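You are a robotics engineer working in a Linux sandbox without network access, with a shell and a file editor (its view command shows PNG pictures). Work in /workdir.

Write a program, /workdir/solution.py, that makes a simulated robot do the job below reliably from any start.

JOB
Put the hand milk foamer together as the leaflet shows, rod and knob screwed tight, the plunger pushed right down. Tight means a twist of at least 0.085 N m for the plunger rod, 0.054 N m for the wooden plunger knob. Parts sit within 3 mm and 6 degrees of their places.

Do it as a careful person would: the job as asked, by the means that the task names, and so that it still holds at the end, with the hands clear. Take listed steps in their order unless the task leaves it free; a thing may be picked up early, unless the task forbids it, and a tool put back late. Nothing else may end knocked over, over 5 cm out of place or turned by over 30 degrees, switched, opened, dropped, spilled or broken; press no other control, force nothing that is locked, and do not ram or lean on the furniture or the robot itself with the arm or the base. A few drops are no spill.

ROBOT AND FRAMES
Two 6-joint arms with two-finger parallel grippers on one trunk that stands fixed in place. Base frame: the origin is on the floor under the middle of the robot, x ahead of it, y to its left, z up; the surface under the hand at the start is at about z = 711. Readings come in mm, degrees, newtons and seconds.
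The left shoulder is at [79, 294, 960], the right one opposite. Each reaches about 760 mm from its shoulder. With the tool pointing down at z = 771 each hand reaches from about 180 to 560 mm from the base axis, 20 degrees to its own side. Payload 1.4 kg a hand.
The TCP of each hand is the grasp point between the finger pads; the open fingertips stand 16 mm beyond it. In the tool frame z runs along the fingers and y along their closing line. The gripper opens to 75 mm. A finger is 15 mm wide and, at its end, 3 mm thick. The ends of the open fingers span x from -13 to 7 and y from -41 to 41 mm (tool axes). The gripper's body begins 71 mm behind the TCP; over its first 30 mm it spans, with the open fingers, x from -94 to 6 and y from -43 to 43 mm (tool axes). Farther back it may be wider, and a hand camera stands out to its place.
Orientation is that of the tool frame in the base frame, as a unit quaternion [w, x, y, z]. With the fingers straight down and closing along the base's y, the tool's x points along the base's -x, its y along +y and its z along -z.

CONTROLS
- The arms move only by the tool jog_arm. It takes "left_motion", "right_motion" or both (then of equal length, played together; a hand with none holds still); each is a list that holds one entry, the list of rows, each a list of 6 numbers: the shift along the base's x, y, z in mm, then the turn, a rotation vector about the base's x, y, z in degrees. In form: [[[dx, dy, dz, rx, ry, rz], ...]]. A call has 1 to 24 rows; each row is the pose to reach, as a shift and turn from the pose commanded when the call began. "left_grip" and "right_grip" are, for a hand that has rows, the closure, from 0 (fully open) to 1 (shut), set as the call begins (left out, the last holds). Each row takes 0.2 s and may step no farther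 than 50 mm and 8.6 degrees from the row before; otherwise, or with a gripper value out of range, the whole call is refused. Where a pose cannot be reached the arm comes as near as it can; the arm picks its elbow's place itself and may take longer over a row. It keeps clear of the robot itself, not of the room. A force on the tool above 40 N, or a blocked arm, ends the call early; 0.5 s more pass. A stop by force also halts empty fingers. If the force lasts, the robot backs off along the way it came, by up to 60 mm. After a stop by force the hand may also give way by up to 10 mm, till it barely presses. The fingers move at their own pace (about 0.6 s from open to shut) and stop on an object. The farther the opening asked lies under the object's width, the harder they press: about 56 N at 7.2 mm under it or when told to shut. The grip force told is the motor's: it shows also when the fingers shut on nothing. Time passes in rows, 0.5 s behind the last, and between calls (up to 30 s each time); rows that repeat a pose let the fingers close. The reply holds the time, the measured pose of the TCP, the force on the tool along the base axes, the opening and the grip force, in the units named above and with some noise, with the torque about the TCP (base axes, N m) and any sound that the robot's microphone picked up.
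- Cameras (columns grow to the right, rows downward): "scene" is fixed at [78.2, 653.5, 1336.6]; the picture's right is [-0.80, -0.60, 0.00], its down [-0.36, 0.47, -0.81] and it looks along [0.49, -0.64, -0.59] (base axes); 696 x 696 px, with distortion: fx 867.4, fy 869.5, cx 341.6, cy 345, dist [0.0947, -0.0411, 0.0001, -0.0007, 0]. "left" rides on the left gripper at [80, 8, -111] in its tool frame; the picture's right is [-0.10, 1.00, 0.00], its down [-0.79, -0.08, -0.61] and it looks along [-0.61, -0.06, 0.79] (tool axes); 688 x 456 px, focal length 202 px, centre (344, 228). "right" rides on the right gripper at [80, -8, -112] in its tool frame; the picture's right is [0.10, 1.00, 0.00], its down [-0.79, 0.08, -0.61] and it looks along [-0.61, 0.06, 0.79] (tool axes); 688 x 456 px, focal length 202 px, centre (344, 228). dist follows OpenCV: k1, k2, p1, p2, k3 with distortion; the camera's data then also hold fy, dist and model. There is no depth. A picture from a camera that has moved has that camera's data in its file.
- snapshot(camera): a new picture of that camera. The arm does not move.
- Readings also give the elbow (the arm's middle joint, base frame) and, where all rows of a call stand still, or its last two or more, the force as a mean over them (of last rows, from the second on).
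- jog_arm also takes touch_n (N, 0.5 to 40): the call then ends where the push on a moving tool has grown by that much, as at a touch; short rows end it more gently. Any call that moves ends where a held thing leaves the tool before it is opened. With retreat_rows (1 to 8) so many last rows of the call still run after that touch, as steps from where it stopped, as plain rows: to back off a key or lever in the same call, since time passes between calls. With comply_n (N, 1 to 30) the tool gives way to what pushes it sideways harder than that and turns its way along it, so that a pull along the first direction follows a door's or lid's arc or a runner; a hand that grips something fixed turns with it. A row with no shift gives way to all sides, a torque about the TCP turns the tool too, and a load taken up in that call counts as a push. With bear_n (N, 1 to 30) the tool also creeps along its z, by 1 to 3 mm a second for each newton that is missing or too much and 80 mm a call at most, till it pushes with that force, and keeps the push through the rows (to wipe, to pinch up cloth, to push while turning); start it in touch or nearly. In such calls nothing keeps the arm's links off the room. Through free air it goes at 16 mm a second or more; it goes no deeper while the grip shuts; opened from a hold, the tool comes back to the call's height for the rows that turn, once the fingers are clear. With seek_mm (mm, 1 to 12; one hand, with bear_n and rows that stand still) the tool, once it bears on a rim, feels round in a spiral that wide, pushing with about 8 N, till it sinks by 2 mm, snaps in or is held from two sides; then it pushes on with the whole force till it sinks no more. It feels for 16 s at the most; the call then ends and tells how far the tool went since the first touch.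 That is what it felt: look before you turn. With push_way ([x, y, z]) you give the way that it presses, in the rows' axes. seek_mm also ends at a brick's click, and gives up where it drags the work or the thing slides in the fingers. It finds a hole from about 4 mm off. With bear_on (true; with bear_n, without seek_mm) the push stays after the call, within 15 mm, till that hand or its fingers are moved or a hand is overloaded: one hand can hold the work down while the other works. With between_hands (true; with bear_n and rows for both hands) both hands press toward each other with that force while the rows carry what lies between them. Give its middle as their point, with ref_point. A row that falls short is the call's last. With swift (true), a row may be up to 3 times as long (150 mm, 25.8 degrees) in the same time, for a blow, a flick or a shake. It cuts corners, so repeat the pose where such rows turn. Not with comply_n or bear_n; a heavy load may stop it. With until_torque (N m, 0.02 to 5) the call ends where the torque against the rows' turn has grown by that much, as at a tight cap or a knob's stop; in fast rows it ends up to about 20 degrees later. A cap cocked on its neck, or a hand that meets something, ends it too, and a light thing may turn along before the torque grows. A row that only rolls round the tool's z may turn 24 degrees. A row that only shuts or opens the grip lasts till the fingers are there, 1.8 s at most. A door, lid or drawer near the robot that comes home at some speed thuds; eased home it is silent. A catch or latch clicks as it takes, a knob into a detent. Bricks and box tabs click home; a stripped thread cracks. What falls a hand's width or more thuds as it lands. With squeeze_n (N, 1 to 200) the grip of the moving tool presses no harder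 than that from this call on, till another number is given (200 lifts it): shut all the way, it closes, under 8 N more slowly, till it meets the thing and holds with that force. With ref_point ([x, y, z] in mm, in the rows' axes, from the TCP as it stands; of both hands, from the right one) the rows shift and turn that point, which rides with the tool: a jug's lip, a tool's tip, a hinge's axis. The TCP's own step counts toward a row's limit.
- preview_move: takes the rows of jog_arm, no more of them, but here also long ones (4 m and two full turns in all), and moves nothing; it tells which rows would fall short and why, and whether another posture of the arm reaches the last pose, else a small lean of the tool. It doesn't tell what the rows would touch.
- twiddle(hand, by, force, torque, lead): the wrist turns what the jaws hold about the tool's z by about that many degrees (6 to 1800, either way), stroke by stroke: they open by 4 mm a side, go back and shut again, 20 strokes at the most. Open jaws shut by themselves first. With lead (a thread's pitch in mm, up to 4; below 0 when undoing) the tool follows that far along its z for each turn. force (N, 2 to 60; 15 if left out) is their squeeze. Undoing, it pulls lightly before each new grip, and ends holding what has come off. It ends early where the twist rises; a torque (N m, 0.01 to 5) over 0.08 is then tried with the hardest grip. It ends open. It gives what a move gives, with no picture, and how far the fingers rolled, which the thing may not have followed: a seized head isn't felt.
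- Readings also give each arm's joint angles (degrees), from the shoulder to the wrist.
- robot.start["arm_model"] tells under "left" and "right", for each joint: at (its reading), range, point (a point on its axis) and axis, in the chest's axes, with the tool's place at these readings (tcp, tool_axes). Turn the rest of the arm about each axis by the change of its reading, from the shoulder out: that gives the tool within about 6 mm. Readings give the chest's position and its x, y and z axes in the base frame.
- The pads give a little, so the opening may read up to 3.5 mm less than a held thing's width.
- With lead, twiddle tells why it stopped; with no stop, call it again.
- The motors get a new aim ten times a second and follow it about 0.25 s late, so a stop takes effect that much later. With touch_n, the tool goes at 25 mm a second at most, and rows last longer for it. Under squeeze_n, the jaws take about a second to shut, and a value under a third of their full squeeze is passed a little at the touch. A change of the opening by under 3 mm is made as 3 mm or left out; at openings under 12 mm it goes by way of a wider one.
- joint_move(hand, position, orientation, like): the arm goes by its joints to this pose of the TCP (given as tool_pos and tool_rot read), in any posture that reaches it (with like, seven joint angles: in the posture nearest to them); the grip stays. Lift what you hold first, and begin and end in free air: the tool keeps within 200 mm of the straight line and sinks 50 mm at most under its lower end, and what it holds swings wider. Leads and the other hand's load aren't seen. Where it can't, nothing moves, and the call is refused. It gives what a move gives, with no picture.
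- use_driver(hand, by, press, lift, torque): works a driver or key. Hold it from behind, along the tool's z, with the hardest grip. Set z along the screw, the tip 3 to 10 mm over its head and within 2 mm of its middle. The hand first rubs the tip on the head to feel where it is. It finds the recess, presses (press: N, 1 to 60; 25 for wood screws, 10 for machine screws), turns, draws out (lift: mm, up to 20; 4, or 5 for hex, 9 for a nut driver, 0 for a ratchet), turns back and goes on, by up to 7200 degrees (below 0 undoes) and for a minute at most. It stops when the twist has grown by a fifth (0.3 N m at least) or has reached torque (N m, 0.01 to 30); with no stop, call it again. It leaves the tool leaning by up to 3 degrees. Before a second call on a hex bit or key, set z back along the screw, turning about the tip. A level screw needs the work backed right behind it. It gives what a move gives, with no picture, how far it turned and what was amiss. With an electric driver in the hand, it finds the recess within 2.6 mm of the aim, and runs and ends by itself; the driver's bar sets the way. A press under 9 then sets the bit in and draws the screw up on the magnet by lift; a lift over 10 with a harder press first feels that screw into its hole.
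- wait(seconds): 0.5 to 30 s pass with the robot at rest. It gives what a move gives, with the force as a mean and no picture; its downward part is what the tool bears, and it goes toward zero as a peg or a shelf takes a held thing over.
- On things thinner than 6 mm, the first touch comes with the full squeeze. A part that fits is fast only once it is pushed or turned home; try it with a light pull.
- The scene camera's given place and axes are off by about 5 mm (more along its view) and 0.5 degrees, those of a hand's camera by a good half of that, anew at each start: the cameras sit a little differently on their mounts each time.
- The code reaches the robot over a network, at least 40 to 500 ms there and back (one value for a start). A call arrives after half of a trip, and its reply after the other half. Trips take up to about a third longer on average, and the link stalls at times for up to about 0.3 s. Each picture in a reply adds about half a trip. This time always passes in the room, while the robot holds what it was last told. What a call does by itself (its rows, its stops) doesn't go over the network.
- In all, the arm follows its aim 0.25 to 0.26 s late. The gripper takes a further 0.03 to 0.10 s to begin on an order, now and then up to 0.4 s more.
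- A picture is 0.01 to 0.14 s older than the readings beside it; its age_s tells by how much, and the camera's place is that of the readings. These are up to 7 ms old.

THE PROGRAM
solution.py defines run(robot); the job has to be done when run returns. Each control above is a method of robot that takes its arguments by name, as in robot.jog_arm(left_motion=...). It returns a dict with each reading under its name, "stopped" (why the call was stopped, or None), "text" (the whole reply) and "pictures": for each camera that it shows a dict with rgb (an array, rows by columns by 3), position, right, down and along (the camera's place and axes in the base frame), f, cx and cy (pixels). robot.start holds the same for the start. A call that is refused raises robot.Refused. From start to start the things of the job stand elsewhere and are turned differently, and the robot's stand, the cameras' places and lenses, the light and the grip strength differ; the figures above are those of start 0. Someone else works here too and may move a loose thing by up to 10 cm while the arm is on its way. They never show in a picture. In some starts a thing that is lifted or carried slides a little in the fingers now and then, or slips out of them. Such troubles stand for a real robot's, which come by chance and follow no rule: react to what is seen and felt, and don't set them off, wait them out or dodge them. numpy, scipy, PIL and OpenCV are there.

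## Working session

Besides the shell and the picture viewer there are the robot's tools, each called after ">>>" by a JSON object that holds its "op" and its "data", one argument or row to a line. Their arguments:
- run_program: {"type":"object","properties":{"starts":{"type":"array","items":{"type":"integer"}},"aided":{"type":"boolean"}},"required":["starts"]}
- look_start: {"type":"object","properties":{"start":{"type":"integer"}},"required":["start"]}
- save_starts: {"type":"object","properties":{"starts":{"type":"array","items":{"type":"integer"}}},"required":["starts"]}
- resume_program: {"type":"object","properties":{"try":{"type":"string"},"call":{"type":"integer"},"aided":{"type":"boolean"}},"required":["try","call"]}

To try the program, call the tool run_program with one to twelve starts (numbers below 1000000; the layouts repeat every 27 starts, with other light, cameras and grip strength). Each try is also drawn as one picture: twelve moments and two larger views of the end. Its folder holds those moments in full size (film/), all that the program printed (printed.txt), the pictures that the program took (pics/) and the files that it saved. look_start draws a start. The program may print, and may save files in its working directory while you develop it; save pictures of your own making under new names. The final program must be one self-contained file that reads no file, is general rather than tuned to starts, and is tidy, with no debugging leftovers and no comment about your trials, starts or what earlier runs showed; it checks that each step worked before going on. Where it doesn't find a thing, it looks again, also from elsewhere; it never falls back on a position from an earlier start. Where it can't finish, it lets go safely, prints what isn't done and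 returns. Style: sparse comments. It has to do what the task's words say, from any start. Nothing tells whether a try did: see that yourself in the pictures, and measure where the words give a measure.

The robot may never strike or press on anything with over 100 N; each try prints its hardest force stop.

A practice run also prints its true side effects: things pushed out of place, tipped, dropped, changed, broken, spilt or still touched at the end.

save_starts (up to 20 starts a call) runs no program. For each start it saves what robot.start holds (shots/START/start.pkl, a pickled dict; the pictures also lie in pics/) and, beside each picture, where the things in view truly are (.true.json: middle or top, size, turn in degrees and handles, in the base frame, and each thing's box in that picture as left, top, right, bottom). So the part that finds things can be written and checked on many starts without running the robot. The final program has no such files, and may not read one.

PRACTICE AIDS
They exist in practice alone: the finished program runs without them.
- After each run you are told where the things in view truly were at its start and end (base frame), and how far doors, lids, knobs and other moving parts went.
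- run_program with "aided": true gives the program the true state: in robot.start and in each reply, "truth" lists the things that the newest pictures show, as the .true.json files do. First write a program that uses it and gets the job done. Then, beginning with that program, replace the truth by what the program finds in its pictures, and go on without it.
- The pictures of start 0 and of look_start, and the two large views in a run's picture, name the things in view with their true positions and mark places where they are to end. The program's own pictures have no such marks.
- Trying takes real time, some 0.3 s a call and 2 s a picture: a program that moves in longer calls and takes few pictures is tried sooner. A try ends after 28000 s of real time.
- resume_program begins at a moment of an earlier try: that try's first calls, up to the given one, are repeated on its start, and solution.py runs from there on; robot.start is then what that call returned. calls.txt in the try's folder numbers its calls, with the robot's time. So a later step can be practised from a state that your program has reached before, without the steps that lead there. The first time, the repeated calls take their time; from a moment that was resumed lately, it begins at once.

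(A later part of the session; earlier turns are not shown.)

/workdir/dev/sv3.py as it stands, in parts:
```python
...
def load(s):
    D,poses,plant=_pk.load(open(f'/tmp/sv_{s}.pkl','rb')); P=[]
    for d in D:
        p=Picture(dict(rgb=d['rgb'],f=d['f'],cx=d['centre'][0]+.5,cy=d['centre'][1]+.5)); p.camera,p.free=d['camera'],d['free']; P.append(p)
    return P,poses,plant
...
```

```bash
cd /workdir; cat src/f_handling.py
```

```text
# ---------------------------------------------------------------- picking up, fitting and putting down

# Where a thing is gripped: the part, the height of the fingers' lowest corner on it, and its width there.
HOLDS = {
    'holder': (('holder', 12, 67.5), ('handle', 62, 16.6)),
    'beaker': (('beaker', 85, 60),),
    'plate': (('plate', 1.2, 52),),
    'black disc': (('black disc', -5, 52),),
    'spacer': (('spacer', 1.2, 17.8),),
    'red disc': (('red disc', -5, 52),),
    'rod': (('rod', 100, 6.2),),
    'lid': (('lid', 15.5, 22),),
    'knob': (('knob', 5, 26.7),),
}
SQUEEZE = {'holder': 200, 'handle': 200, 'rod': 45}
# Where a hole is felt for: along and across the camera's view, which tells distance least well.
PROBES = ((0, 0), (-1, 0), (1, 0), (-2, 0), (2, 0), (0, 0), (-3, 0), (3, 0), (-0.5, 1), (0.5, -1), (1.5, 1), (-1.5, -1),
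          (-4, 0), (4, 0))
Way = collections.namedtuple('Way', 'merit arm pitch part low width pose')
Errand = collections.namedtuple('Errand', 'goal rises ignore')
Sweep = collections.namedtuple('Sweep', 'angle arm part low width grip home')


def hold(low, pitch):
    """The tool's pose on an upright thing, with the fingers' lowest corner at the height low."""
    across = pitch / 7.5 - 1
    drop = max((edge - across) * np.sin(pitch * RAD) for edge in (6.5, -5.9))
    return frame((low + drop) * UP, attitude(0, pitch)) @ inverse(frame([across, 0, 16]))


def opened(width, by=22):
    return min(FULL_WIDTH, width + by)


class Hands:
    def __init__(self, world, finder):
        self.world, self.finder = world, finder
        self.spot = Body(world.belief, 'table')
        self.way, self.held = None, None

    def ways(self, body):
        """All ways to grip a thing where it stands, best first."""
        w, found = self.world, []
        for name, low, width in HOLDS['rod' if w['rod'].parent is body else body.name]:
            part = w[name]
            low = max(low, TABLE + 1.2 - part.point()[2])
            for arm, pitch in itertools.product(w.arms, (0, 15, 30, 45)):
                for merit, T in w.stances(arm, part.point(), hold(low, pitch), (0, 45), width=opened(width),
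                                          between=w.group(part) if name == 'plate' else [part]):
                    if body.name == 'holder':
                        in_line = abs(T[:3, 1] @ unit(w['handle'].point() - body.point()))
                        merit += 3 * in_line if name == 'handle' else -5 if in_line < 0.7 else -np.inf
                    if merit > -np.inf:
                        found.append(Way(merit - pitch / 6, arm, pitch, part, low, width, T))
        return sorted(found, key=lambda way: -way.merit)

    def choose(self, body, errands):
        """The best way to grip a thing for the first of these errands that can be done, and the path to there."""
        w, kinds = self.world, {}
        for way in self.ways(body):
            kinds.setdefault((way.arm, way.pitch, way.part), way)
        for goal, rises, ignore in errands:
            rated = []
            for way in kinds.values():
                there = w.stances(way.arm, goal, shifted(way.pose, -body.point()), rises,
                                  width=opened(way.width, 16), ignore=ignore + w.group(body))
                rated += [way._replace(merit=way.merit + merit) for merit, _ in there[:1]]
            for way in sorted(rated, key=lambda way: -way.merit):
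                path = w.plan(way.arm, shifted(way.pose, 45 * UP), width=opened(way.width))
                if path:
                    return way, path
                del kinds[way.arm, way.pitch, way.part]
        raise Trouble(f'no hand can get at the {body.name}')

    def take(self, body, errands):
        way, path = self.choose(body, errands)
        w, arm, part = self.world, way.arm, way.part
        grip = shifted(way.pose, -part.point())
        w.make_room(arm)
        w.go(arm, path, opened(way.width))
        for rise in (16, 0):
            self.finder.confirm(arm, part)
            if norm(part.point() + grip[:3, 3] - way.pose[:3, 3]) > 12:
                raise Moved(f'the {body.name} stands aside')
            arm.slide(shifted(grip, part.point() + rise * UP), 10 if rise else 6)
        for _ in range(4):
            self.finder.confirm(arm, part)
            miss = part.point() + grip[:3, 3] - arm.pose()[:3, 3]
            if norm(miss * [1, 1, 1.4]) < 1.7:
                break
            arm.inch(arm.pose()[:3, 3], miss)
        self.shut(arm, part, way.width, SQUEEZE.get(part.name, 30))
        base, self.way, self.held = body.parent, way, body
        body.hand_to(arm)
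        arm.slide(shifted(arm.pose(), 24 * UP), 6)
        if base:
            base.jolt(3)
        self.check_grip(1.0)

    def shut(self, arm, part, width, squeeze):
        arm.grip(0, squeeze_n=squeeze)
        if not -4.5 < arm.width - width < 2.5:
            self.open_and_rise(arm, opened(width))
            part.jolt(4)
            raise Trouble(f'the fingers missed the {part.name}')

    def check_grip(self, shaken=0.0, *restless):
        """Looks how the held thing lies in the fingers, or finds that it has gone."""
        w, way, body = self.world, self.way, self.held
        if way.arm.width < way.width - 4.5:
            body.settle(TABLE, 0)
            body.known = False
            self.let_go()
            raise Trouble(f'the {body.name} slipped out of the fingers')
        for amount in (shaken, 1, 2):
            pivot = carry(inverse(body.pose()), way.part.point(way.low + 6))
            if amount:
                body.loosen(amount * np.array([1.5, 1.5, 1.5, 1.5, 2, 1]), pivot)
            w.look(way.arm, *[body] * (amount > 0), *restless)
            if w.match(body) > FOUND:
                return

    def upright(self):
        """The tool's pose, relative to the foot of what it holds, that stands that thing upright."""
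        foot = self.held.point()
        return shifted(turned(self.way.arm.pose(), swing(self.held.pose()[:3, 2], UP), foot), -foot)

    def bring(self, errand):
        """Carries the held thing to the highest of the errand's rises over its goal; False if that is out of reach."""
        w, arm, (goal, rises, ignore) = self.world, self.way.arm, errand
        for _, T in w.stances(arm, goal, self.upright(), rises, ignore=ignore, width=opened(self.way.width, 16))[:6]:
            path = w.plan(arm, shifted(T, rises[-1] * UP))
            if path:
                w.make_room(arm)
                w.go(arm, path)
                self.check_grip(0.5)
                return True
        return False

    def open_and_rise(self, arm, width):
        arm.grip(width, squeeze_n=200)
        above = self.world.raised(arm, arm.pose(), arm.pose()[2, 3] + 45)
        if above is not None:
            arm.slide(above)

    def let_go(self):
        way, self.way, self.held = self.way, None, None
        self.open_and_rise(way.arm, opened(way.width, 16))

    def set_down(self, errands):
        """Stands the held thing on the first of these places that is in reach."""
        arm, body = self.way.arm, self.held
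        spot = next((errand.goal for errand in errands if self.bring(errand)), None)
        if spot is None:
            raise Trouble(f'there is no room to put the {body.name} down')
        self.spot.put(None, frame(spot), np.zeros(6))
        self.hover(self.spot, 4, 3)
        self.check_grip()
        arm.inch(body.point(), (TABLE - 1.5 - body.point()[2]) * UP, learn=False)
        body.settle(TABLE, 1.5)
        self.let_go()
        self.finder.confirm(arm, body)

    def over(self, target, height):
        """The tool's pose that holds its load on the target's axis at that height."""
        foot = self.held.point()
        T = turned(self.way.arm.pose(), swing(self.held.pose()[:3, 2], target.pose()[:3, 2]), foot)
        return shifted(T, target.point(height) - foot)

    def hover(self, target, height, within, aside=0.0):
        arm, body = self.way.arm, self.held
        for count in range(7):
            miss = target.point(height) + aside - body.point()
            lean = rotvec(swing(body.pose()[:3, 2], target.pose()[:3, 2]))
            if norm(miss[:2]) < within and abs(miss[2]) < 1 and norm(lean) < 1.5:
                return
            if (norm(miss) > 5 or norm(lean) > 2.5) and count < 3:
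                arm.slide(shifted(self.over(target, height + 2), aside), 4)
                self.check_grip()
            else:
                arm.inch(body.point(), miss * min(1, 5 / norm(miss)), lean)

    def watch(self, target, dragged, play=None):
        """Looks at the held thing after it has touched its target. Gives where its foot is on the target."""
        target.jolt(dragged)
        if play:
            self.held.tie(target, play)
        self.check_grip(0, target.root())
        return self.held.seen_from(target)

    def sink(self, target, mouth, enough):
        """Lets the held thing down on the target's mouth for as long as it goes deeper. Gives where its foot gets to."""
        foot, least = self.held.seen_from(target), 0.2
        for count in itertools.count():
            self.way.arm.inch(self.held.point(), -np.clip(foot[2] - mouth + 4, 4, 7) * UP, learn=False)
            foot = self.watch(target, 1.2)
            depth = mouth - foot[2]
            if not (least < depth < enough or count == 0 and depth < -1):
                return foot
            least = max(depth + 1.5, least)

    def caught(self, target, fit):
        """Lifts the held thing to see whether the plunger comes along, and sets it back unless that stays behind.
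        Gives None if the picture does not tell."""
        w, arm, body = self.world, self.way.arm, self.held
        start = arm.pose()
        arm.slide(shifted(start, (25 if target is w['plate'] else 42) * UP), 6)
        plunger = [b for b in w.group(w['plate']) if b.name != 'lid']
        stayed, risen = w.compare(w.snap(arm), plunger, body.point() - target.point(fit.seat))
        verdict = None if max(stayed, risen) < 0.22 else bool(risen > stayed)
        if verdict is not False:
            arm.slide(start, 4)
            arm.inch(body.point(), np.clip(fit.seat - 1.5 - body.seen_from(target)[2], -5, 0) * UP, learn=False)
        self.watch(target, 2.5)
        return verdict

    def enter(self, target, fit):
        """Feels for the target's mouth with the held thing, at one point after another, till it goes on."""
        arm, body, start, unsure = self.way.arm, self.held, target.point(), 0
        threaded = fit.mouth - fit.seat < 5
        view = unit((body.point() - arm.camera()[:3, 3]) * [1, 1, 0])
        for count, (along, across) in enumerate(PROBES):
            aim = target, fit.mouth + 2 + 1.5 * threaded, 0.45 * fit.play, fit.play * (along * view + across * np.cross(UP, view))
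            self.hover(*aim)
            self.watch(target, 0.5)
            self.hover(*aim)
            foot = self.sink(target, fit.mouth, min(5.5, 0.7 * (fit.mouth - fit.seat)))
            verdict = self.caught(target, fit) if threaded else fit.mouth - foot[2] > 5.5 or None
            unsure += verdict is None and foot[2] - fit.seat < 1.1 and norm(foot[:2]) < 1.8
            if verdict or unsure == 3:
                return
            if verdict is None:
                arm.inch(body.point(), (3 + np.clip(fit.mouth - foot[2], 1, 4)) * UP, learn=False)
                self.watch(target, 0.7)
            if norm(target.point() - start) > 20:
                break
            if count % 4 == 2:
                arm.slide(self.over(target, fit.mouth + 15), 6)
                self.check_grip(0.7)
        self.withdraw(target, fit)

    def withdraw(self, target, fit):
        self.way.arm.slide(self.over(target, fit.mouth + 15), 6)
        raise Trouble(f'the {self.held.name} does not go on the {target.name}')

    def lower(self, target, height, play):
        """Slides the held thing along the target's axis down to that height. Gives how far short it stays."""
        now = self.held.seen_from(target)[2]
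        for _ in range(2 + int((now - height) / 30)):
            if now > height + 1.5:
                self.way.arm.slide(self.over(target, max(height, now - 35)), 4)
                now = self.watch(target, 1.5, play)[2]
        return now - height

    def arc(self, arm, about, angle, step, shift=0):
        start, shares = arm.pose(), np.linspace(0, 1, int(abs(angle) / step) + 2)[1:]
        path = [arm.solve(shifted(turned(start, rot(UP * angle * t), about), shift * t)) for t in shares]
        return list(itertools.takewhile(lambda q: q is not None, path))

    def sweep(self, part, low, width, pitches):
        """The widest clear sweep of a hand round a part that it grips at the height low, or None."""
        w, best = self.world, None
        for arm, pitch in itertools.product(w.arms, pitches):
            ahead = np.arctan2(*(part.point() - arm.shoulder)[1::-1]) / RAD
            grips = [frame(R=rot([0, 0, ahead + yaw])) @ hold(low, pitch) for yaw in range(-105, 106, 10)]
            poses = [shifted(grip, part.point()) for grip in grips]
            outward, angle = unit((part.point() - arm.shoulder) * [1, 1, 0]), -10
            for grip, T, gap in zip(grips, poses, w.clearance(arm, poses, opened(width), between=[part])):
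                fine = gap > 10 and all(arm.solve(shifted(T, d), 1) is not None for d in (8 * outward, -6 * UP))
                angle = angle + 10 if fine else -10
                above = [shifted(T, h * UP) for h in np.linspace(10, part.shape.height - low + 25, 5)]
                if (angle > (best.angle if best else 20) and arm.solve(above[-1], 1) is not None
                        and w.clearance(arm, above, opened(width), between=[part]).min() > 7):
                    best = Sweep(angle, arm, part, low, width, grip, part.point())
        return best

    def go_round(self, sweep):
        self.world.make_room(sweep.arm)
        self.world.travel(sweep.arm, shifted(sweep.grip, sweep.part.point() + 18 * UP), width=opened(sweep.width))
        self.finder.confirm(sweep.arm, sweep.part)

    def stroke(self, sweep, press, angle):
        """Turns a part clockwise while pressing it down, and swings back open. Gives the turn and the twist met."""
        arm, part, angle = sweep.arm, sweep.part, min(angle, sweep.angle)
        arm.slide(shifted(sweep.grip, part.point()), 6)
        self.shut(arm, part, sweep.width, 200)
        start, swift, twists = arm.pose(), angle > 100, []
        axis = carry(start, carry(inverse(start), part.point(sweep.low + 8)) * [1, 0, 1])
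        # The work tends to creep over the table, so each long stroke draws it back a little.
        homeward = (sweep.home - part.point()) * [1, 1, 0] * swift
        path = self.arc(arm, axis, -angle, 11 if swift else 4, homeward / max(3, norm(homeward) / 3))
        arm.lean(0, press)
        for piece in np.array_split(path, 1 if swift else 3) if len(path) > 2 else ():
            arm.follow(piece, turn=13, press=press, rest=False, swift=swift)
            twists.append(arm.torque[2])
        arm.lean(press, 0)
        arm.grip(opened(sweep.width))
        back = rotvec(start[:3, :3] @ arm.pose()[:3, :3].T)[2] % 360
        part.jolt(2.5)
        if not twists or back > 300:
            raise Trouble(f'the {part.name} is out of reach')
        arm.follow(self.arc(arm, axis, back, 14) or [arm.q], turn=16, swift=True)
        return back, np.mean(twists[-2:])
```

```bash
cd /workdir; cat src/g_job.py
```

```text
# ---------------------------------------------------------------- the job

# What goes on what: the heights of the target's mouth and of the seat, the play at the mouth and in the seat.
Fit = collections.namedtuple('Fit', 'target mouth seat play slack')
FITS = {
    'beaker': Fit('holder', 40, 5, 1.6, 0.8),
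    'black disc': Fit('plate', 37, 8.7, 1.1, 0.12),
    'spacer': Fit('plate', 37, 13.7, 1.1, 0.12),
    'red disc': Fit('plate', 37, 23.7, 1.1, 0.12),
    'rod': Fit('plate', 37, 35, 1.1, 0.1),
    'plate': Fit('beaker', 115, 5, 1.6, 1.0),
    'lid': Fit('rod', 133, 73.3, 1.1, 0.25),
    'knob': Fit('rod', 133, 130, 1.1, 0.05),
}
# The turn that runs a thread down, with some to spare, and the part's height when it is home.
THREADS = {'rod': (2400, 29), 'knob': (2300, 125)}
REACH = {0: 440, 15: 490, 30: 550, 45: 610}


class Job:
    def __init__(self, robot):
        self.world = World(robot)
        self.finder = Finder(self.world)
        self.hands = Hands(self.world, self.finder)
        self.turned, self.rod_tight = {'rod': 0, 'knob': 0}, False

    def free_spots(self, body):
        """Places on the table where a thing fits, its present one first, and the gap that each leaves round it."""
        w, edge = self.world, max(body.shape.radius, 20) + 5
        spots = box_points(np.arange(w.front + edge, w.back - edge, 8), np.arange(w.left_end - edge, -430, -6), [TABLE])
        spots = np.vstack([[*body.point()[:2], TABLE], spots])
        gap = w.gaps(body, spots)
        gap[0] *= not self.overhangs(body, 3)
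        return spots, gap

    def overhangs(self, body, by=9):
        return body.shape.radius - self.world.inside(body.point()) > by

    @staticmethod
    def best_spots(spots, merit):
        chosen = []
        while len(chosen) < 12 and merit.max() > -np.inf:
            chosen.append(Errand(spots[merit.argmax()], (0, 22), []))
            merit = np.where(norm(spots - chosen[-1].goal, axis=1) > 35, merit, -np.inf)
        return chosen

    def shoulder_distances(self, spots):
        return np.array([norm((spots - arm.shoulder)[:, :2], axis=1) for arm in self.world.arms])

    def work_spots(self, body, guests, later, stay):
        """Where to build on a thing: under a hand that can turn there, within reach of the guests that go on it, and
        not in the way to these or to the things taken later. stay is the merit of leaving it where it is."""
        w = self.world
        spots, gap = self.free_spots(body)
        far = self.shoulder_distances(spots)
        near, height = far.min(0), 120 if body is w['holder'] else 40
        merit = np.minimum(gap, 45) / 3 - np.maximum(near - 400, 0) / 6 - np.maximum(330 - near, 0) / 6
        merit -= np.maximum(body.shape.radius + 16 - w.inside(spots), 0) / 3
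        merit += stay * (norm(spots - spots[0], axis=1) < (1 if stay > 0 else 30))
        merit[(gap < 8) | (near > 470)] = -np.inf
        for shape, T in w.fixtures.values():
            room = np.min([shape.distance(carry(inverse(T), spots + h * UP)) for h in (200, 330)], 0)
            merit -= np.maximum(130 - room, 0) / 2
        if body is not w['holder']:
            merit -= np.maximum(150 - norm(spots - w['holder'].point(), axis=1), 0) / 6
            merit -= 14 * (self.shoulder_distances(w['holder'].point()[None])[far.argmin(0), 0] > 610)
        keep = np.flatnonzero(merit > -np.inf)
        hand = np.vstack([PALM_SKIN[::2], *both_fingers(FINGER_SKIN[::3], 60)])
        for name in guests + later:
            best = np.full(len(keep), -25.0)
            for way in self.hands.ways(w[name])[:60] if w[name].root().known else ():
                X = carry(way.pose, hand)
                room = np.maximum(norm(X[:, None, :2] - spots[keep, :2], axis=2) - body.shape.radius,
                                  X[:, 2:] - TABLE - height).min(0)
                stretch = np.clip(far[w.arms.index(way.arm), keep] - REACH[way.pitch] + 60, 0, 60) * (name in guests)
                best = np.maximum(best, way.merit - 1.2 * np.maximum(25 - room, 0) - stretch / 4)
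            merit[keep] += best
        return self.best_spots(spots, merit)

    def relay_spots(self, body):
        spots, gap = self.free_spots(body)
        merit = np.minimum(gap, 50) - self.shoulder_distances(spots).max(0) / 2
        return self.best_spots(spots, np.where(gap > 10, merit, -np.inf))

    def station(self, name, guests, later, stay=12):
        """Puts a thing where it can be built on."""
        body, hands = self.world[name], self.hands
        self.finder.find(body)
        spots = self.work_spots(body, guests, later, stay)
        if not spots:
            raise Trouble(f'there is no room to build on the {name}')
        if not hands.held and norm(spots[0].goal - body.point()) < 5:
            return
        spots += self.relay_spots(body)
        if not hands.held:
            hands.take(body, spots)
        hands.set_down(spots)
        if self.shoulder_distances(body.point()[None]).min() > 475:
            raise Trouble(f'the {name} is still too far away')

    def fetch(self, body, errand):
        """Brings a thing over its goal, by way of the table where no one grip will do. False if that fails."""
        hands = self.hands
        for _ in range(2):
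            if not hands.held:
                self.finder.find(body)
                hands.take(body, [errand] + self.relay_spots(body))
            if hands.bring(errand):
                return True
            hands.set_down(self.relay_spots(body))
        return False

    def fit(self, name):
        w, hands, fit = self.world, self.hands, FITS[name]
        body, target = w[name], w[fit.target]
        seated = target, frame(fit.seat * UP), [fit.slack, fit.slack, 0.3, 0.15, 0.15, 1]
        self.finder.find(target)
        # What has slipped out of the fingers right over its seat may have fallen into place.
        if not body.known and norm(body.seen_from(target)[:2]) < 15:
            body.put(*seated)
            target.jolt(3)
        if body.parent is target:
            return self.finder.confirm_seat(body)
        if hands.held is body and self.overhangs(target.root()):
            hands.set_down(self.relay_spots(body))
        if hands.held is not body and (hands.held or self.overhangs(target.root())):
            self.station(target.root().name, [name], [], -100)
        mates = [b for b in w.group(target.root()) if b.name != 'handle']
        if not self.fetch(body, Errand(target.point(fit.mouth), (fit.seat - fit.mouth, 18), mates)):
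            self.station(target.root().name, [name], [], -100)
            raise Trouble(f'the {name} could not be brought to the {target.name}')
        above = max(2.5, 1.5 - hands.way.low)
        self.finder.confirm(hands.way.arm, target)
        hands.enter(target, fit)
        if name not in THREADS and hands.lower(target, fit.seat + above + 8 * (name == 'lid'), fit.slack + 0.3) > 8:
            hands.withdraw(target, fit)
        if name == 'lid':
            hands.lower(w['beaker'], 107.3 + above, None)
        body.put(*seated)
        hands.let_go()
        target.jolt(1)
        self.finder.confirm_seat(body)

    def reach_round(self, name, low, width):
        """Puts an open hand round a part; first moves the work if no hand can turn it where it stands."""
        part = self.world[name]
        self.finder.find(part)
        sweep = None if self.hands.held or self.overhangs(part.root()) else self.hands.sweep(part, low, width, (0, 15))
        if sweep is None:
            self.station(part.root().name, [], [], -100)
            raise Trouble(f'there was no room to turn the {name}')
        self.hands.go_round(sweep)
        return sweep

    def turn(self, sweep, press, angle):
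        part, name = sweep.part, sweep.part.name
        angle, twist = self.hands.stroke(sweep, press, angle)
        self.turned[name] += angle
        total, home = THREADS[name]
        height = np.interp(self.turned[name], [0, total - 150], [FITS[name].seat, home])
        part.put(part.parent, frame(height * UP), part.play)
        self.finder.confirm(sweep.arm, part)
        if self.overhangs(part.root()):
            raise Trouble(f'the {part.root().name} has crept to the edge of the table')
        return angle, twist

    def run_down(self, sweep):
        name = sweep.part.name
        while self.turned[name] < THREADS[name][0]:
            self.turn(sweep, 7, max(THREADS[name][0] - self.turned[name] + 5, 110))

    def tighten(self, sweep, presses, twist):
        """Turns a part, pressed down, till what it is screwed to slips on its base; that slip limits the twist.
        The press grows within the given range for as long as the twist is not met."""
        name, total, met = sweep.part.name, 0, 0
        for count in range(10):
            angle, felt = self.turn(sweep, np.interp(count - met, (2, 9), presses), 70)
            total, met = total + angle, met + (felt > twist)
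            if met >= 2 and total > 130:
                return
        self.turned[name] = THREADS[name][0] - 400
        raise Trouble(f'the {name} is not tight')

    def screw_rod(self):
        shaft = self.reach_round('rod', 84, 6.2)
        self.run_down(shaft)
        foot = self.hands.sweep(shaft.part, 14, 14, (-20,))
        if foot:
            self.hands.go_round(foot)
            self.tighten(foot, (28, 33), 0.105)
            self.rod_tight = True
        else:
            # The fingers slip on the thin shaft; the rest of the twist comes later, through the knob.
            self.tighten(shaft, (18, 22), 0.045)

    def screw_knob(self):
        sweep = self.reach_round('knob', 5, 26.7)
        self.run_down(sweep)
        self.tighten(sweep, *(((18, 23), 0.075) if self.rod_tight else ((22, 25), 0.1)))
        self.hands.open_and_rise(sweep.arm, opened(sweep.width))
        self.finder.confirm_seat(sweep.part)

    def leave(self):
        if self.hands.held:
            self.hands.set_down(self.relay_spots(self.hands.held))
        for arm in self.world.arms:
            self.world.park(arm)

    def steps(self):
        stack = ['black disc', 'spacer', 'red disc', 'rod']
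        return [
            ('finding the parts', self.finder.survey),
            ('setting out the holder', self.station, 'holder', ['beaker', 'lid', 'knob'], ['plate'] + stack),
            ('the beaker in the holder', self.fit, 'beaker'),
            ('setting out the foot plate', self.station, 'plate', stack, []),
            *((f'the {name} on the stud', self.fit, name) for name in stack),
            ('screwing the rod tight', self.screw_rod),
            ('the plunger in the beaker', self.fit, 'plate'),
            ('the lid over the rod', self.fit, 'lid'),
            ('the knob on the rod', self.fit, 'knob'),
            ('screwing the knob tight', self.screw_knob),
        ]

    def attempt(self, step, *args):
        """Tries a step several times. Gives what went wrong last, or None if it worked."""
        troubles = []
        while len(troubles) < 9 and (len(troubles) < 4 or len(set(troubles[-4:])) > 1):
            try:
                if self.hands.held:
                    self.hands.check_grip(0.5)
                return step(*args)
            except (Trouble, self.world.robot.Refused) as error:
                troubles.append(str(error))
                print('Setback:', error)
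        return troubles[-1]


def run(robot):
    job = Job(robot)
    steps = job.steps()
    for number, (_, step, *args) in enumerate(steps):
        trouble = job.attempt(step, *args)
        if trouble:
            print(f'Giving up: {trouble}. Not done:', '; '.join(label for label, *_ in steps[number:]))
            break
    else:
        print('The foamer is put together.')
    if job.attempt(job.leave):
        print('The hands could not be taken clear.')
```

View /workdir/runs/037_start183/film.png

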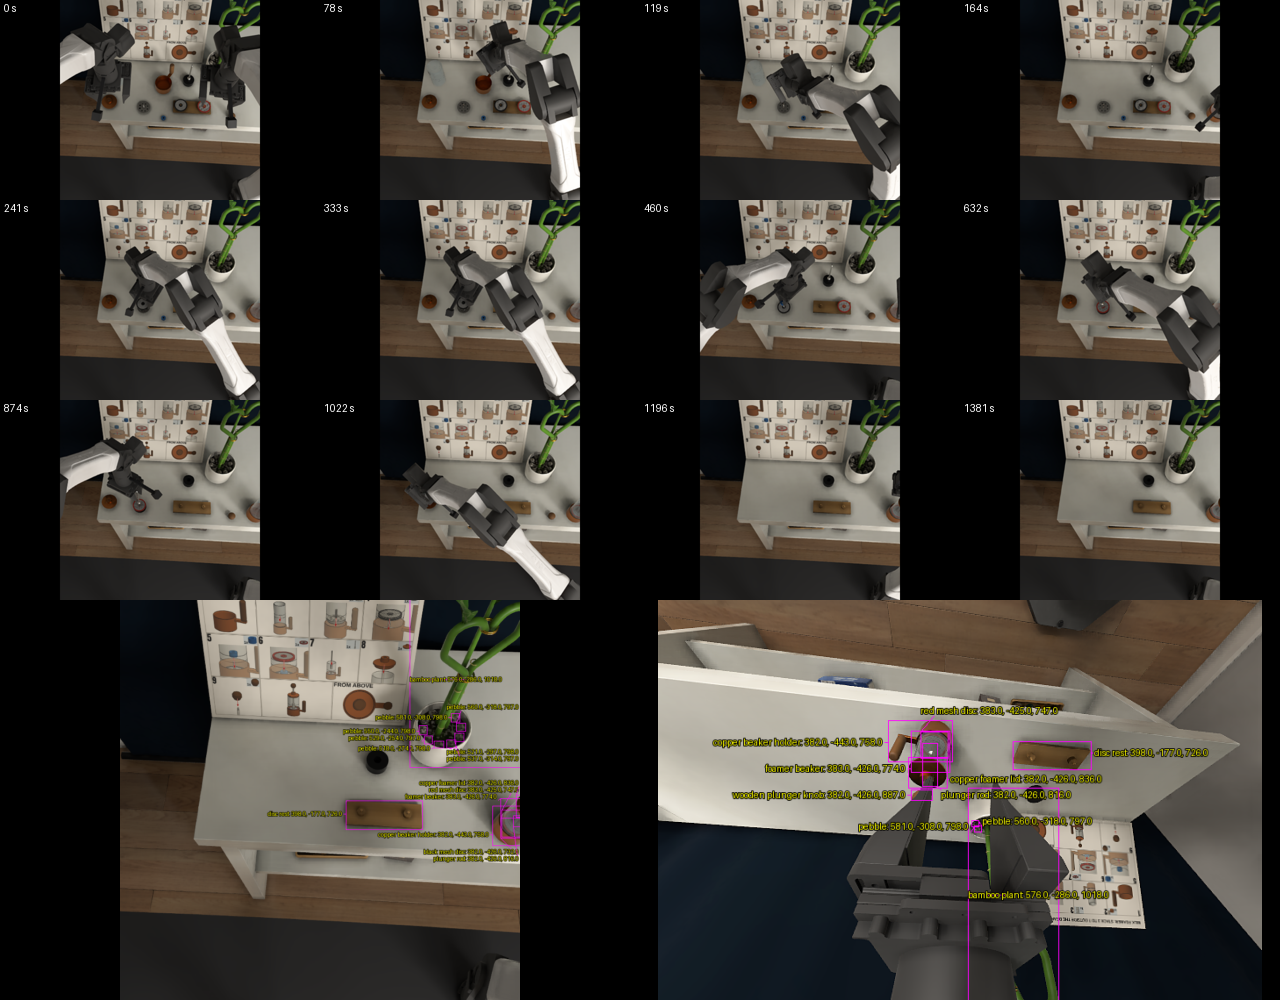

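```bash
cd /workdir; grep -v "^\[.*\]  w\|stroke" runs/037_start183/trace.txt | head -80; cat dev/xa.py | head -150
```

```text
== cp 0 0 finding the parts t=0
[15] survey err 2 6 1 ? 2 2 2 2 2 2 1 bounds (334,578,197)
== cp 15 1 setting out the holder t=36.9
[25] took holder han r30 w 16.9 tilt1 m78 s46 @(480,-62,722)t2
[28] brought (379,-424,728) tilt1 m81 s49 @(381,-422,725)t2
[43] down holder (388,-429,711) (385,-429,711) @(385,-428,711)
== cp 43 2 the beaker in the holder t=112.2
[53] took beaker bea r45 w 59.5 tilt1 m68 s45 @(500,125,720)t2
[56] brought (379,-426,763) tilt2 m85 s67 @(381,-425,761)t2
[82] fitted beaker (-0.5,-0.2,5.0) t(0,1,5) m80 @(384,-425,716)
== cp 82 3 setting out the foot plate t=181.2
== cp 82 4 the black disc on the stud t=181.2
[94] took black disc bla r0 w 50.9 tilt0 m94 s52 @(399,-131,757)
[97] brought (394,15,766) tilt1 m87 s48 @(394,16,765)t1
[246] fitted black disc (-0.0,0.0,8.6) t(1,0,9) m100 @(388,16,720)
== cp 246 5 the spacer on the stud t=427.6
[260] took spacer spa l0 w 16.9 tilt0 m91 s33 @(348,-66,735)
[262] brought (386,16,766) tilt1 m85 s26 @(386,17,767)
[283] fitted spacer (-0.0,0.0,13.5) t(1,1,14) m93 @(384,19,725)
== cp 283 6 the red disc on the stud t=491.6
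[294] took red disc red r0 w 50.9 tilt1 m95 s51 @(398,-223,757)
[297] brought (383,17,766) tilt1 m92 s59 @(384,18,765)t1
[323] JUMP plate (-5,0,0) 0° s41 now (382,17,711) t0 @(383,18,711)
[323] fitted red disc (-0.1,-0.2,23.4) t(0,0,24) m95 @(383,18,735)
== cp 323 7 the rod on the stud t=562.7
[334] took rod rod r30 w 4.9 tilt1 m85 s50 @(512,-163,737)
[336] brought (381,16,765) tilt1 m84 s53 @(382,18,764)
[358]  COMPARE stay 0.57 risen 0.07 @(384,19,711)
[381]  COMPARE stay 0.19 risen 0.65 @(378,14,731)
[387] fitted rod (-0.0,-0.1,34.7) t(0,0,35) m92 @(381,17,746)
== cp 387 8 screwing the rod tight t=664.6
[387] sweep rod (210, 'left', '0')
[472] JUMP plate (-3,-4,0) 0° s52 now (379,21,711) t0 @(379,22,711)
[502] JUMP plate (4,7,0) 0° s37 now (388,33,711) t0 @(388,35,711)
[510] sweep rod (50, 'left', '20')
== cp 542 9 the plunger in the beaker t=923.6
[556] took plate rod r30 w 4.8 tilt1 m71 s47 @(382,22,729)t1
[559] brought (375,-423,840) tilt1 m59 s52 @(375,-421,839)t2
[584] fitted plate (0.3,1.0,5.0) t(0,0,5) m- @(383,-426,721)
== cp 584 10 the lid over the rod t=1004.4
[601] took lid lid r30 w 20.9 tilt5 m67 s53 @(402,153,727)t1
[604] brought (383,-431,901) tilt1 m64 s42 @(382,-428,897)t4
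[629] fitted lid (-0.2,0.2,73.4) t(1,0,73) m76 @(384,-427,823)
== cp 629 11 the knob on the rod t=1079.9
[640] took knob kno r15 w 25.5 tilt0 m100 s67 @(366,-331,733)
[642] brought (385,-429,899) tilt0 m100 s68 @(385,-426,899)
[656]  COMPARE stay 0.00 risen 0.85 @(383,-427,757)t1
[662] fitted knob (-0.0,0.0,130.1) t(0,0,130) m96 @(383,-427,880)
== cp 662 12 screwing the knob tight t=1135.0
[662] sweep knob (210, 'right', '0')
[765] JUMP holder (1,-5,0) 0° s50 now (383,-428,711) t0 @(384,-426,711)
== cp 808 end t=1375.8
ALL DONE 
def exp(robot, j=None, first=0):
    j = j or Job(robot)
    for i, (label, step, *args) in list(enumerate(j.steps()))[first:]:
        j.step = i; cp(j, f'{i} {label}')
        trouble = j.attempt(step, *args)
        if trouble: break
    cp(j, 'end'); left = j.attempt(j.leave)
    print(f'FAILED {label}: {trouble}' if trouble else 'ALL DONE', left or '')
def run(robot): harness(robot, exp, quiet=True)
```

```bash
cd /workdir; ls dev; sed -n 1,200p dev/h*.py 2>/dev/null | head -220
```

```text
__pycache__
an0.py
an1.py
ba0.pkl
ba0.py
bias.py
bk.py
bk0.py
build.py
col.py
cond.py
crop.py
e1.py
e10.py
e11.py
e12.py
e2.py
e3.py
e4.py
e5.py
e6.py
e7.py
e8.py
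e9.py
ed.py
ex.py
fake.py
fakeall.sh
fing.py
gl.py
gr0.pkl
gr0.py
gr1.py
gr2.py
harness.py
kfit.py
kin.py
kin0.py
lathe.py
loc0.pkl
loc0.py
lv.py
manh.py
mont.py
off.py
ortho.py
ov0.py
replay.py
rj.py
rt.py
seq.py
shape.py
sheet.py
slide.py
sol.py
stiff.py
sv.py
sv2.py
sv3.py
sv4.py
sv5.py
sv6.py
t1.py
tr.py
trace.py
x10.py
x11.py
x12.py
x13.py
x14.py
x15.py
x16.py
x17.py
x5.py
x6.py
x7.py
x8.py
x9.py
x_common.py
x_more.py
xa.py
xb.py

# ================= dev harness
import pickle as _pk, time as _tm, sys as _sys, os as _os, json as _js, traceback as _tb
np.set_printoptions(precision=2, suppress=True, linewidth=200)
class Tap:
    def __init__(s, robot, n=0):
        s._r = robot; s.start = robot.start; s.Refused = robot.Refused; s.n = n; s.log = []; s.truth = {}; s.note(robot.start); s.t = 0
    def note(s, r):
        t = r.get('truth') or []
        if isinstance(t, dict): t = t.get('things') or [x for v in t.values() for x in (v['things'] if isinstance(v, dict) else v)]
        for x in t: s.truth[x['name']] = x
    def __getattr__(s, name):
        f = getattr(s._r, name)
        def call(**kw):
            s.n += 1
            r = f(**kw); s.note(r); s.t = r.get('time', s.t)
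            s.log.append((s.n, name, kw, {k: v for k, v in r.items() if k != 'pictures'}))
            if r.get('stopped'): print(f'  [{s.n}] STOP', r['stopped'])
            extra = [l for l in r.get('text', '').split('\n') if not l.startswith(('stops so far', 'left_', 'right_', 'time', 'chest', 'left joints', 'right joints'))]
            extra = [l for l in extra if 'stops so far' not in l and 'stopped in' not in l]
            if name != 'snapshot' and extra: print(f'  [{s.n}]', ' | '.join(extra)[:400])
            return r
        return call
class _Pk(_pk.Pickler):
    def persistent_id(s, o):
        if isinstance(o, Tap): return 'robot'
        if isinstance(o, Picture): return 'none'
        if isinstance(o, type) and globals().get(o.__name__) is o: return 'class ' + o.__name__
        for k, v in SHAPES.items():
            if o is v: return 'shape ' + k
def save_state(o, name):
    with open(name, 'wb') as f: _Pk(f).dump(o)
def load_state(name, robot):
    class U(_pk.Unpickler):
        def persistent_load(s, k): return robot if k == 'robot' else None if k == 'none' else globals()[k[6:]] if k.startswith('class') else SHAPES[k[6:]]
    return U(open(name, 'rb')).load()
def checkpoint(w, tag=''):
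    save_state(w, f'cp{w.robot.n}.pkl'); print(f'== checkpoint {w.robot.n} {tag} t={w.robot.t}')
_look, _pic = World.look, Arm.picture
def _picture(s, shot=None):
    if shot is None: p = _pic(s)
    else: p = Picture(shot); p.mask_hand(s.mount, s.width)
    p.n = s.robot.n if shot is None else 0; p.q = s.q.copy(); return p
def _logged_look(s, arm, *restless, picture=None):
    picture = _look(s, arm, *restless, picture=picture)
    seen = {b.name: b.match for b in s.present() if b.match is not None}
    LOOKS.append(dict(n=picture.n, side=arm.side, q=arm.q.copy(), lag=arm.lag, cam=arm.camera(), mount=arm.mount, width=arm.width, seen=seen, poses={b.name: b.pose() for b in s.present()}, held=[b.name for b in s.present() if b.rides_on(arm)], score={b.name: b.score for b in restless}))
    return picture
LOOKS, SAVE_LOOKS, VERBOSE = [], False, False
World.look, Arm.picture = _logged_look, _picture
TRUE = {'holder': 'copper beaker holder', 'beaker': 'foamer beaker', 'plate': 'plunger foot plate', 'black disc': 'black mesh disc', 'red disc': 'red mesh disc', 'spacer': 'blue spacer', 'rod': 'plunger rod', 'stand': 'rod stand', 'lid': 'copper foamer lid', 'knob': 'wooden plunger knob'}
def true_pose(truth, name):
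    t = truth.get(TRUE['holder' if name == 'handle' else name])
    if t is None: return None
    R = rot([0, 0, t['yaw']]); p = np.array([*t['centre'][:2], t['foot_top_z'][0]], float)
    if name in ('holder', 'handle'): p += R[:, 0] * (-17.5 + (HANDLE_OUT if name == 'handle' else 0))
    return frame(p, R)
def init_from_truth(w, truth):
    for name in TRUE:
        T = true_pose(truth, name)
        if T is not None: w[name].put(None, T, [.6, .6, .1 if T[2, 3] < 712 else .5, .1, .1, 2])
    w['handle'].put(w['holder'], frame([HANDLE_OUT, 0, 0]), [1, .1, 1, 0, 0, 0])
    init_fixtures(w, truth)
def init_fixtures(w, truth):
    t = truth.get('disc rest') or dict(centre=(np.array(truth['black mesh disc']['centre']) + truth['red mesh disc']['centre']) / 2, yaw=truth['red mesh disc']['yaw']); w.fixtures['rest'] = Block([-75, -25, 0], [75, 25, 12]), frame([*t['centre'][:2], TABLE], rot([0, 0, t['yaw']]))
    if 'bamboo plant' in truth:
        t = truth['bamboo plant']; w.fixtures['plant'] = Lathe((0, 0), (56, 0), (56, 90), (30, 90), (30, 250), (75, 250), (75, 380), (100, 380), (100, 620), (0, 620)), frame([*t['centre'][:2], TABLE])
        x, y = t['centre'][:2]; w.fixtures['leaflet'] = Block([0, -210, 0], [30, 210, 300]), frame([x + 28, y + 275, TABLE], rot([0, 20, 0]))
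def tr(w, *names):
    return ' | '.join(f"{n} {w.robot.truth[TRUE[n]]['centre'][:2]} y{w.robot.truth[TRUE[n]]['yaw']:.0f} z{w.robot.truth[TRUE[n]]['foot_top_z']} t{w.robot.truth[TRUE[n]].get('tilt')}" for n in names)
def harness(robot, f, n=0, quiet=False):
    tap = Tap(robot, n); t0 = _tm.time(); out = _sys.stdout
    if quiet: _sys.stdout = open('trace.txt', 'w', buffering=1)
    try: f(tap)
    except Exception: print(_tb.format_exc())
    _pk.dump((tap.log, LOOKS), open('log.pkl', 'wb')); _sys.stdout = out
    if quiet: print(open('trace.txt').read().strip().split('\n')[-1][:150])
    print('real', round(_tm.time() - t0), 'sim', tap.t, 'calls', tap.n)
```

```bash
cd /workdir; cat > dev/plant.py <<'E'
import pickle,sys,glob
import numpy as np
for d in sys.argv[1:]:
    try: log,looks=pickle.load(open(f'runs/{d}/log.pkl','rb'))
    except Exception as e: print(d,'no log');continue
    last={}
    out=[]
    for n,name,kw,r in log:
        t=r.get('truth') or []
        if isinstance(t,dict): t=t.get('things') or [x for v in t.values() for x in (v['things'] if isinstance(v,dict) else v)]
        for x in t:
            if x['name'] in('bamboo plant','disc rest','rod stand') or 'leaf' in x['name']:
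                v=(*x['centre'][:2],x['yaw'])
                if x['name'] in last and (np.abs(np.subtract(v,last[x['name']][1]))>[1.5,1.5,1.5]).any():
                    out.append((x['name'],last[x['name']],n,v))
                    last[x['name']]=(n,v)
                elif x['name'] not in last: last[x['name']]=(n,v)
                else: last[x['name']]=(n,last[x['name']][1])
    print(d); [print('   ',o) for o in out]
E
python3 dev/plant.py $(ls runs | grep -E '^03[367]_')
```

```text
033_start1
033_start11
    ('rod stand', (207, (584.0, 41.0, -93.0)), 208, (580.0, 39.0, -93.0))
033_start14
    ('rod stand', (282, (561.0, -109.0, -87.0)), 283, (557.0, -111.0, -88.0))
033_start19
    ('rod stand', (177, (549.0, -36.0, -112.0)), 178, (547.0, -37.0, -111.0))
033_start25
    ('rod stand', (271, (618.0, -4.0, -97.0)), 272, (615.0, -6.0, -98.0))
033_start3
    ('rod stand', (190, (553.0, 60.0, -56.0)), 191, (550.0, 62.0, -56.0))
033_start5
    ('rod stand', (210, (581.0, -60.0, -89.0)), 211, (577.0, -57.0, -89.0))
    ('rod stand', (212, (577.0, -57.0, -89.0)), 213, (574.0, -53.0, -89.0))
033_start6
    ('rod stand', (301, (604.0, 65.0, -110.0)), 302, (601.0, 66.0, -109.0))
033_start9
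    ('rod stand', (205, (585.0, -61.0, -91.0)), 206, (580.0, -64.0, -91.0))
036_start123
    ('rod stand', (228, (565.0, -62.0, -90.0)), 229, (562.0, -63.0, -90.0))
036_start135
036_start137
    ('rod stand', (262, (600.0, -99.0, -113.0)), 263, (597.0, -100.0, -112.0))
036_start152
036_start155
    ('rod stand', (321, (558.0, -31.0, -113.0)), 322, (554.0, -32.0, -112.0))
036_start157
    ('rod stand', (267, (560.0, -69.0, -108.0)), 268, (557.0, -71.0, -108.0))
036_start158
    ('rod stand', (195, (532.0, -9.0, -89.0)), 196, (530.0, -8.0, -89.0))
036_start159
    ('rod stand', (237, (556.0, -101.0, -82.0)), 238, (552.0, -102.0, -82.0))
036_start161
    ('disc rest', (61, (486.0, -77.0, -90.0)), 80, (482.0, -76.0, -87.0))
    ('rod stand', (370, (613.0, -61.0, -89.0)), 371, (609.0, -62.0, -89.0))
037_start123
    ('rod stand', (218, (565.0, -62.0, -90.0)), 219, (561.0, -64.0, -90.0))
037_start161
    ('disc rest', (89, (486.0, -77.0, -90.0)), 107, (482.0, -76.0, -87.0))
    ('rod stand', (638, (613.0, -61.0, -89.0)), 639, (609.0, -62.0, -89.0))
037_start162
    ('rod stand', (171, (565.0, -12.0, -90.0)), 172, (561.0, -10.0, -90.0))
037_start163
    ('rod stand', (356, (618.0, -87.0, -79.0)), 357, (613.0, -89.0, -79.0))
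    ('rod stand', (358, (613.0, -89.0, -79.0)), 607, (611.0, -90.0, -79.0))
037_start167
    ('rod stand', (212, (581.0, -60.0, -89.0)), 213, (578.0, -58.0, -89.0))
    ('rod stand', (214, (578.0, -58.0, -89.0)), 215, (569.0, -52.0, -89.0))
037_start169
    ('rod stand', (224, (661.0, 56.0, -102.0)), 225, (658.0, 57.0, -102.0))
    ('rod stand', (226, (658.0, 57.0, -102.0)), 227, (647.0, 63.0, -102.0))
037_start171
    ('rod stand', (257, (585.0, -61.0, -91.0)), 258, (581.0, -63.0, -90.0))
037_start173
    ('rod stand', (255, (584.0, 41.0, -93.0)), 256, (580.0, 43.0, -93.0))
037_start183
    ('bamboo plant', (246, (580.0, -287.0, -80.0)), 247, (576.0, -287.0, -72.0))
    ('rod stand', (332, (515.0, -162.0, -90.0)), 333, (513.0, -163.0, -90.0))
```

```bash
cd /workdir; sed -n 245,252p runs/037_start183/calls.txt | cut -c1-250; python3 - <<'E'
import pickle,numpy as np
np.set_printoptions(precision=1,suppress=True,linewidth=200)
log,looks=pickle.load(open('runs/037_start183/log.pkl','rb'))
for n,name,kw,r in log:
    if 245<=n<=249:
        print(n,name,r['right_tool_pos'],r['right_joint angles'],r['right_elbow'],r['right_wrist_force'])
        if 'right_motion' in kw: print(np.array(kw['right_motion'][0]))
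E
python3 - <<'E'
import json,glob
t=json.load(open(glob.glob('/workdir/shots/21/pics/*scene.true.json')[0]))
t=t if isinstance(t,list) else t.get('things')
for x in t:
    if 'plant' in x['name']: print(x)
E
```

```text
245 427.6 s jog_arm
246 427.7 s snapshot
247 434.9 s jog_arm
248 436.9 s jog_arm
249 442.4 s jog_arm
250 444.4 s jog_arm
251 444.4 s snapshot
252 446.9 s jog_arm
245 jog_arm [386.3, 13.4, 778.2] [39.8, 56.4, 0.0, 67.4, 57.4, 92.5, 62.8] [243.9, -146.1, 1106.1] [-1.5, -1.3, -0.2]
[[ 2.7  2.5 17.   0.7 -0.9 -0. ]
 [ 3.   1.7 26.1  0.7 -0.9 -0. ]
 [ 3.3  1.1 35.1  0.7 -0.9 -0. ]
 [ 3.2  0.8 44.2  0.7 -0.9 -0. ]
 [ 3.   0.6 53.2  0.7 -0.9 -0. ]
 [ 3.   0.6 53.2  0.7 -0.9 -0. ]
 [ 3.   0.6 53.2  0.7 -0.9 -0. ]
 [ 3.   0.6 53.2  0.7 -0.9 -0. ]
 [-0.  -0.2 47.5  0.2 -0.3 -0. ]]
{'name': 'bamboo plant', 'centre': [580.0, -287.0, 1018.0], 'size': [201.0, 178.0, 614.0], 'yaw': -80.0, 'tilt': 0, 'foot_top_z': [711.0, 1324.0], 'box': [443, -15, 579, 219]}Traceback (most recent call last):
  File "<stdin>", line 6, in <module>
KeyError: 'right_tool_pos'
```

```bash
cd /workdir; python3 - <<'E'
import pickle,numpy as np
np.set_printoptions(precision=1,suppress=True,linewidth=200)
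log,looks=pickle.load(open('runs/037_start183/log.pkl','rb'))
for n,name,kw,r in log:
    if 247<=n<=248 and name!='snapshot':
        print(n,name,r['right_tool_pos'],r['right_joint angles'],r['right_elbow'],r['right_wrist_force'])
        if 'right_motion' in kw: print(np.array(kw['right_motion'][0]))
E
ls runs/037_start183/pics | head -5; ls runs/037_start183/pics | wc -l
```

```text
247 jog_arm [307.2, -361.3, 964.3] [-12.3, -0.7, 0.0, 108.1, 65.8, 88.8, -14.0] [76.0, -304.1, 1224.2] [1.0, 0.0, 0.8]
[[   0.7   -1.2   22.6    0.4   -0.7    0.1]
 [  -0.9   -3.    41.7    0.4   -0.7    0.1]
 [  -2.5   -4.8   60.7    0.4   -0.7    0.1]
 [  -4.1   -6.6   79.8    0.4   -0.7    0.1]
 [  -5.6   -8.5   98.9    0.4   -0.7    0.1]
 [  -7.2  -10.3  117.9    0.4   -0.7    0.1]
 [  -8.9  -12.2  137.     0.5   -0.7    0.1]
 [ -10.5  -14.   156.     0.5   -0.7    0.1]
 [ -10.6  -14.3  148.9   -0.2    0.     0.1]
 [  -2.8  -41.4  160.4    0.9   -0.2    1.8]
 [   4.1  -69.1  166.5    1.3   -0.4    3.4]
 [   8.8  -97.   172.     1.7   -0.6    5.1]
 [  11.2 -124.9  176.8    2.    -0.9    6.8]
 [  11.5 -152.6  180.9    2.2   -1.3    8.4]
 [   9.7 -179.9  184.3    2.4   -1.7   10.1]
 [   5.8 -206.5  186.9    2.5   -2.1   11.8]
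 [   0.  -232.2  188.9    2.6   -2.6   13.4]
 [  -7.6 -257.   190.1    2.5   -3.1   15.1]
 [ -16.9 -280.6  190.6    2.4   -3.6   16.8]
 [ -27.7 -302.9  190.3    2.3   -4.1   18.4]
 [ -39.8 -323.9  189.3    2.    -4.7   20.1]
 [ -53.2 -343.3  187.5    1.6   -5.2   21.8]
 [ -67.5 -361.1  185.     1.2   -5.7   23.5]
 [ -82.6 -377.3  181.7    0.7   -6.1   25.1]]
248 jog_arm [291.4, -375.8, 961.6] [-15.9, -4.1, 0.0, 111.9, 64.7, 88.3, -19.5] [61.0, -299.9, 1222.9] [1.0, 0.2, 0.2]
[[-15.8 -14.5  -4.   -0.6  -0.6   1.6]
 [-15.8 -14.5  -4.   -0.6  -0.6   1.6]
 [-15.8 -14.5  -4.   -0.6  -0.6   1.6]
 [-15.8 -14.5  -4.   -0.6  -0.6   1.6]
 [-15.8 -14.5  -4.   -0.6  -0.6   1.6]
 [-15.8 -14.5  -4.   -0.6  -0.6   1.6]
 [-15.1 -14.7  -5.4  -0.7  -0.    1.6]]
000_left.json
000_left.png
000_right.json
000_right.png
000_scene.json
422
```

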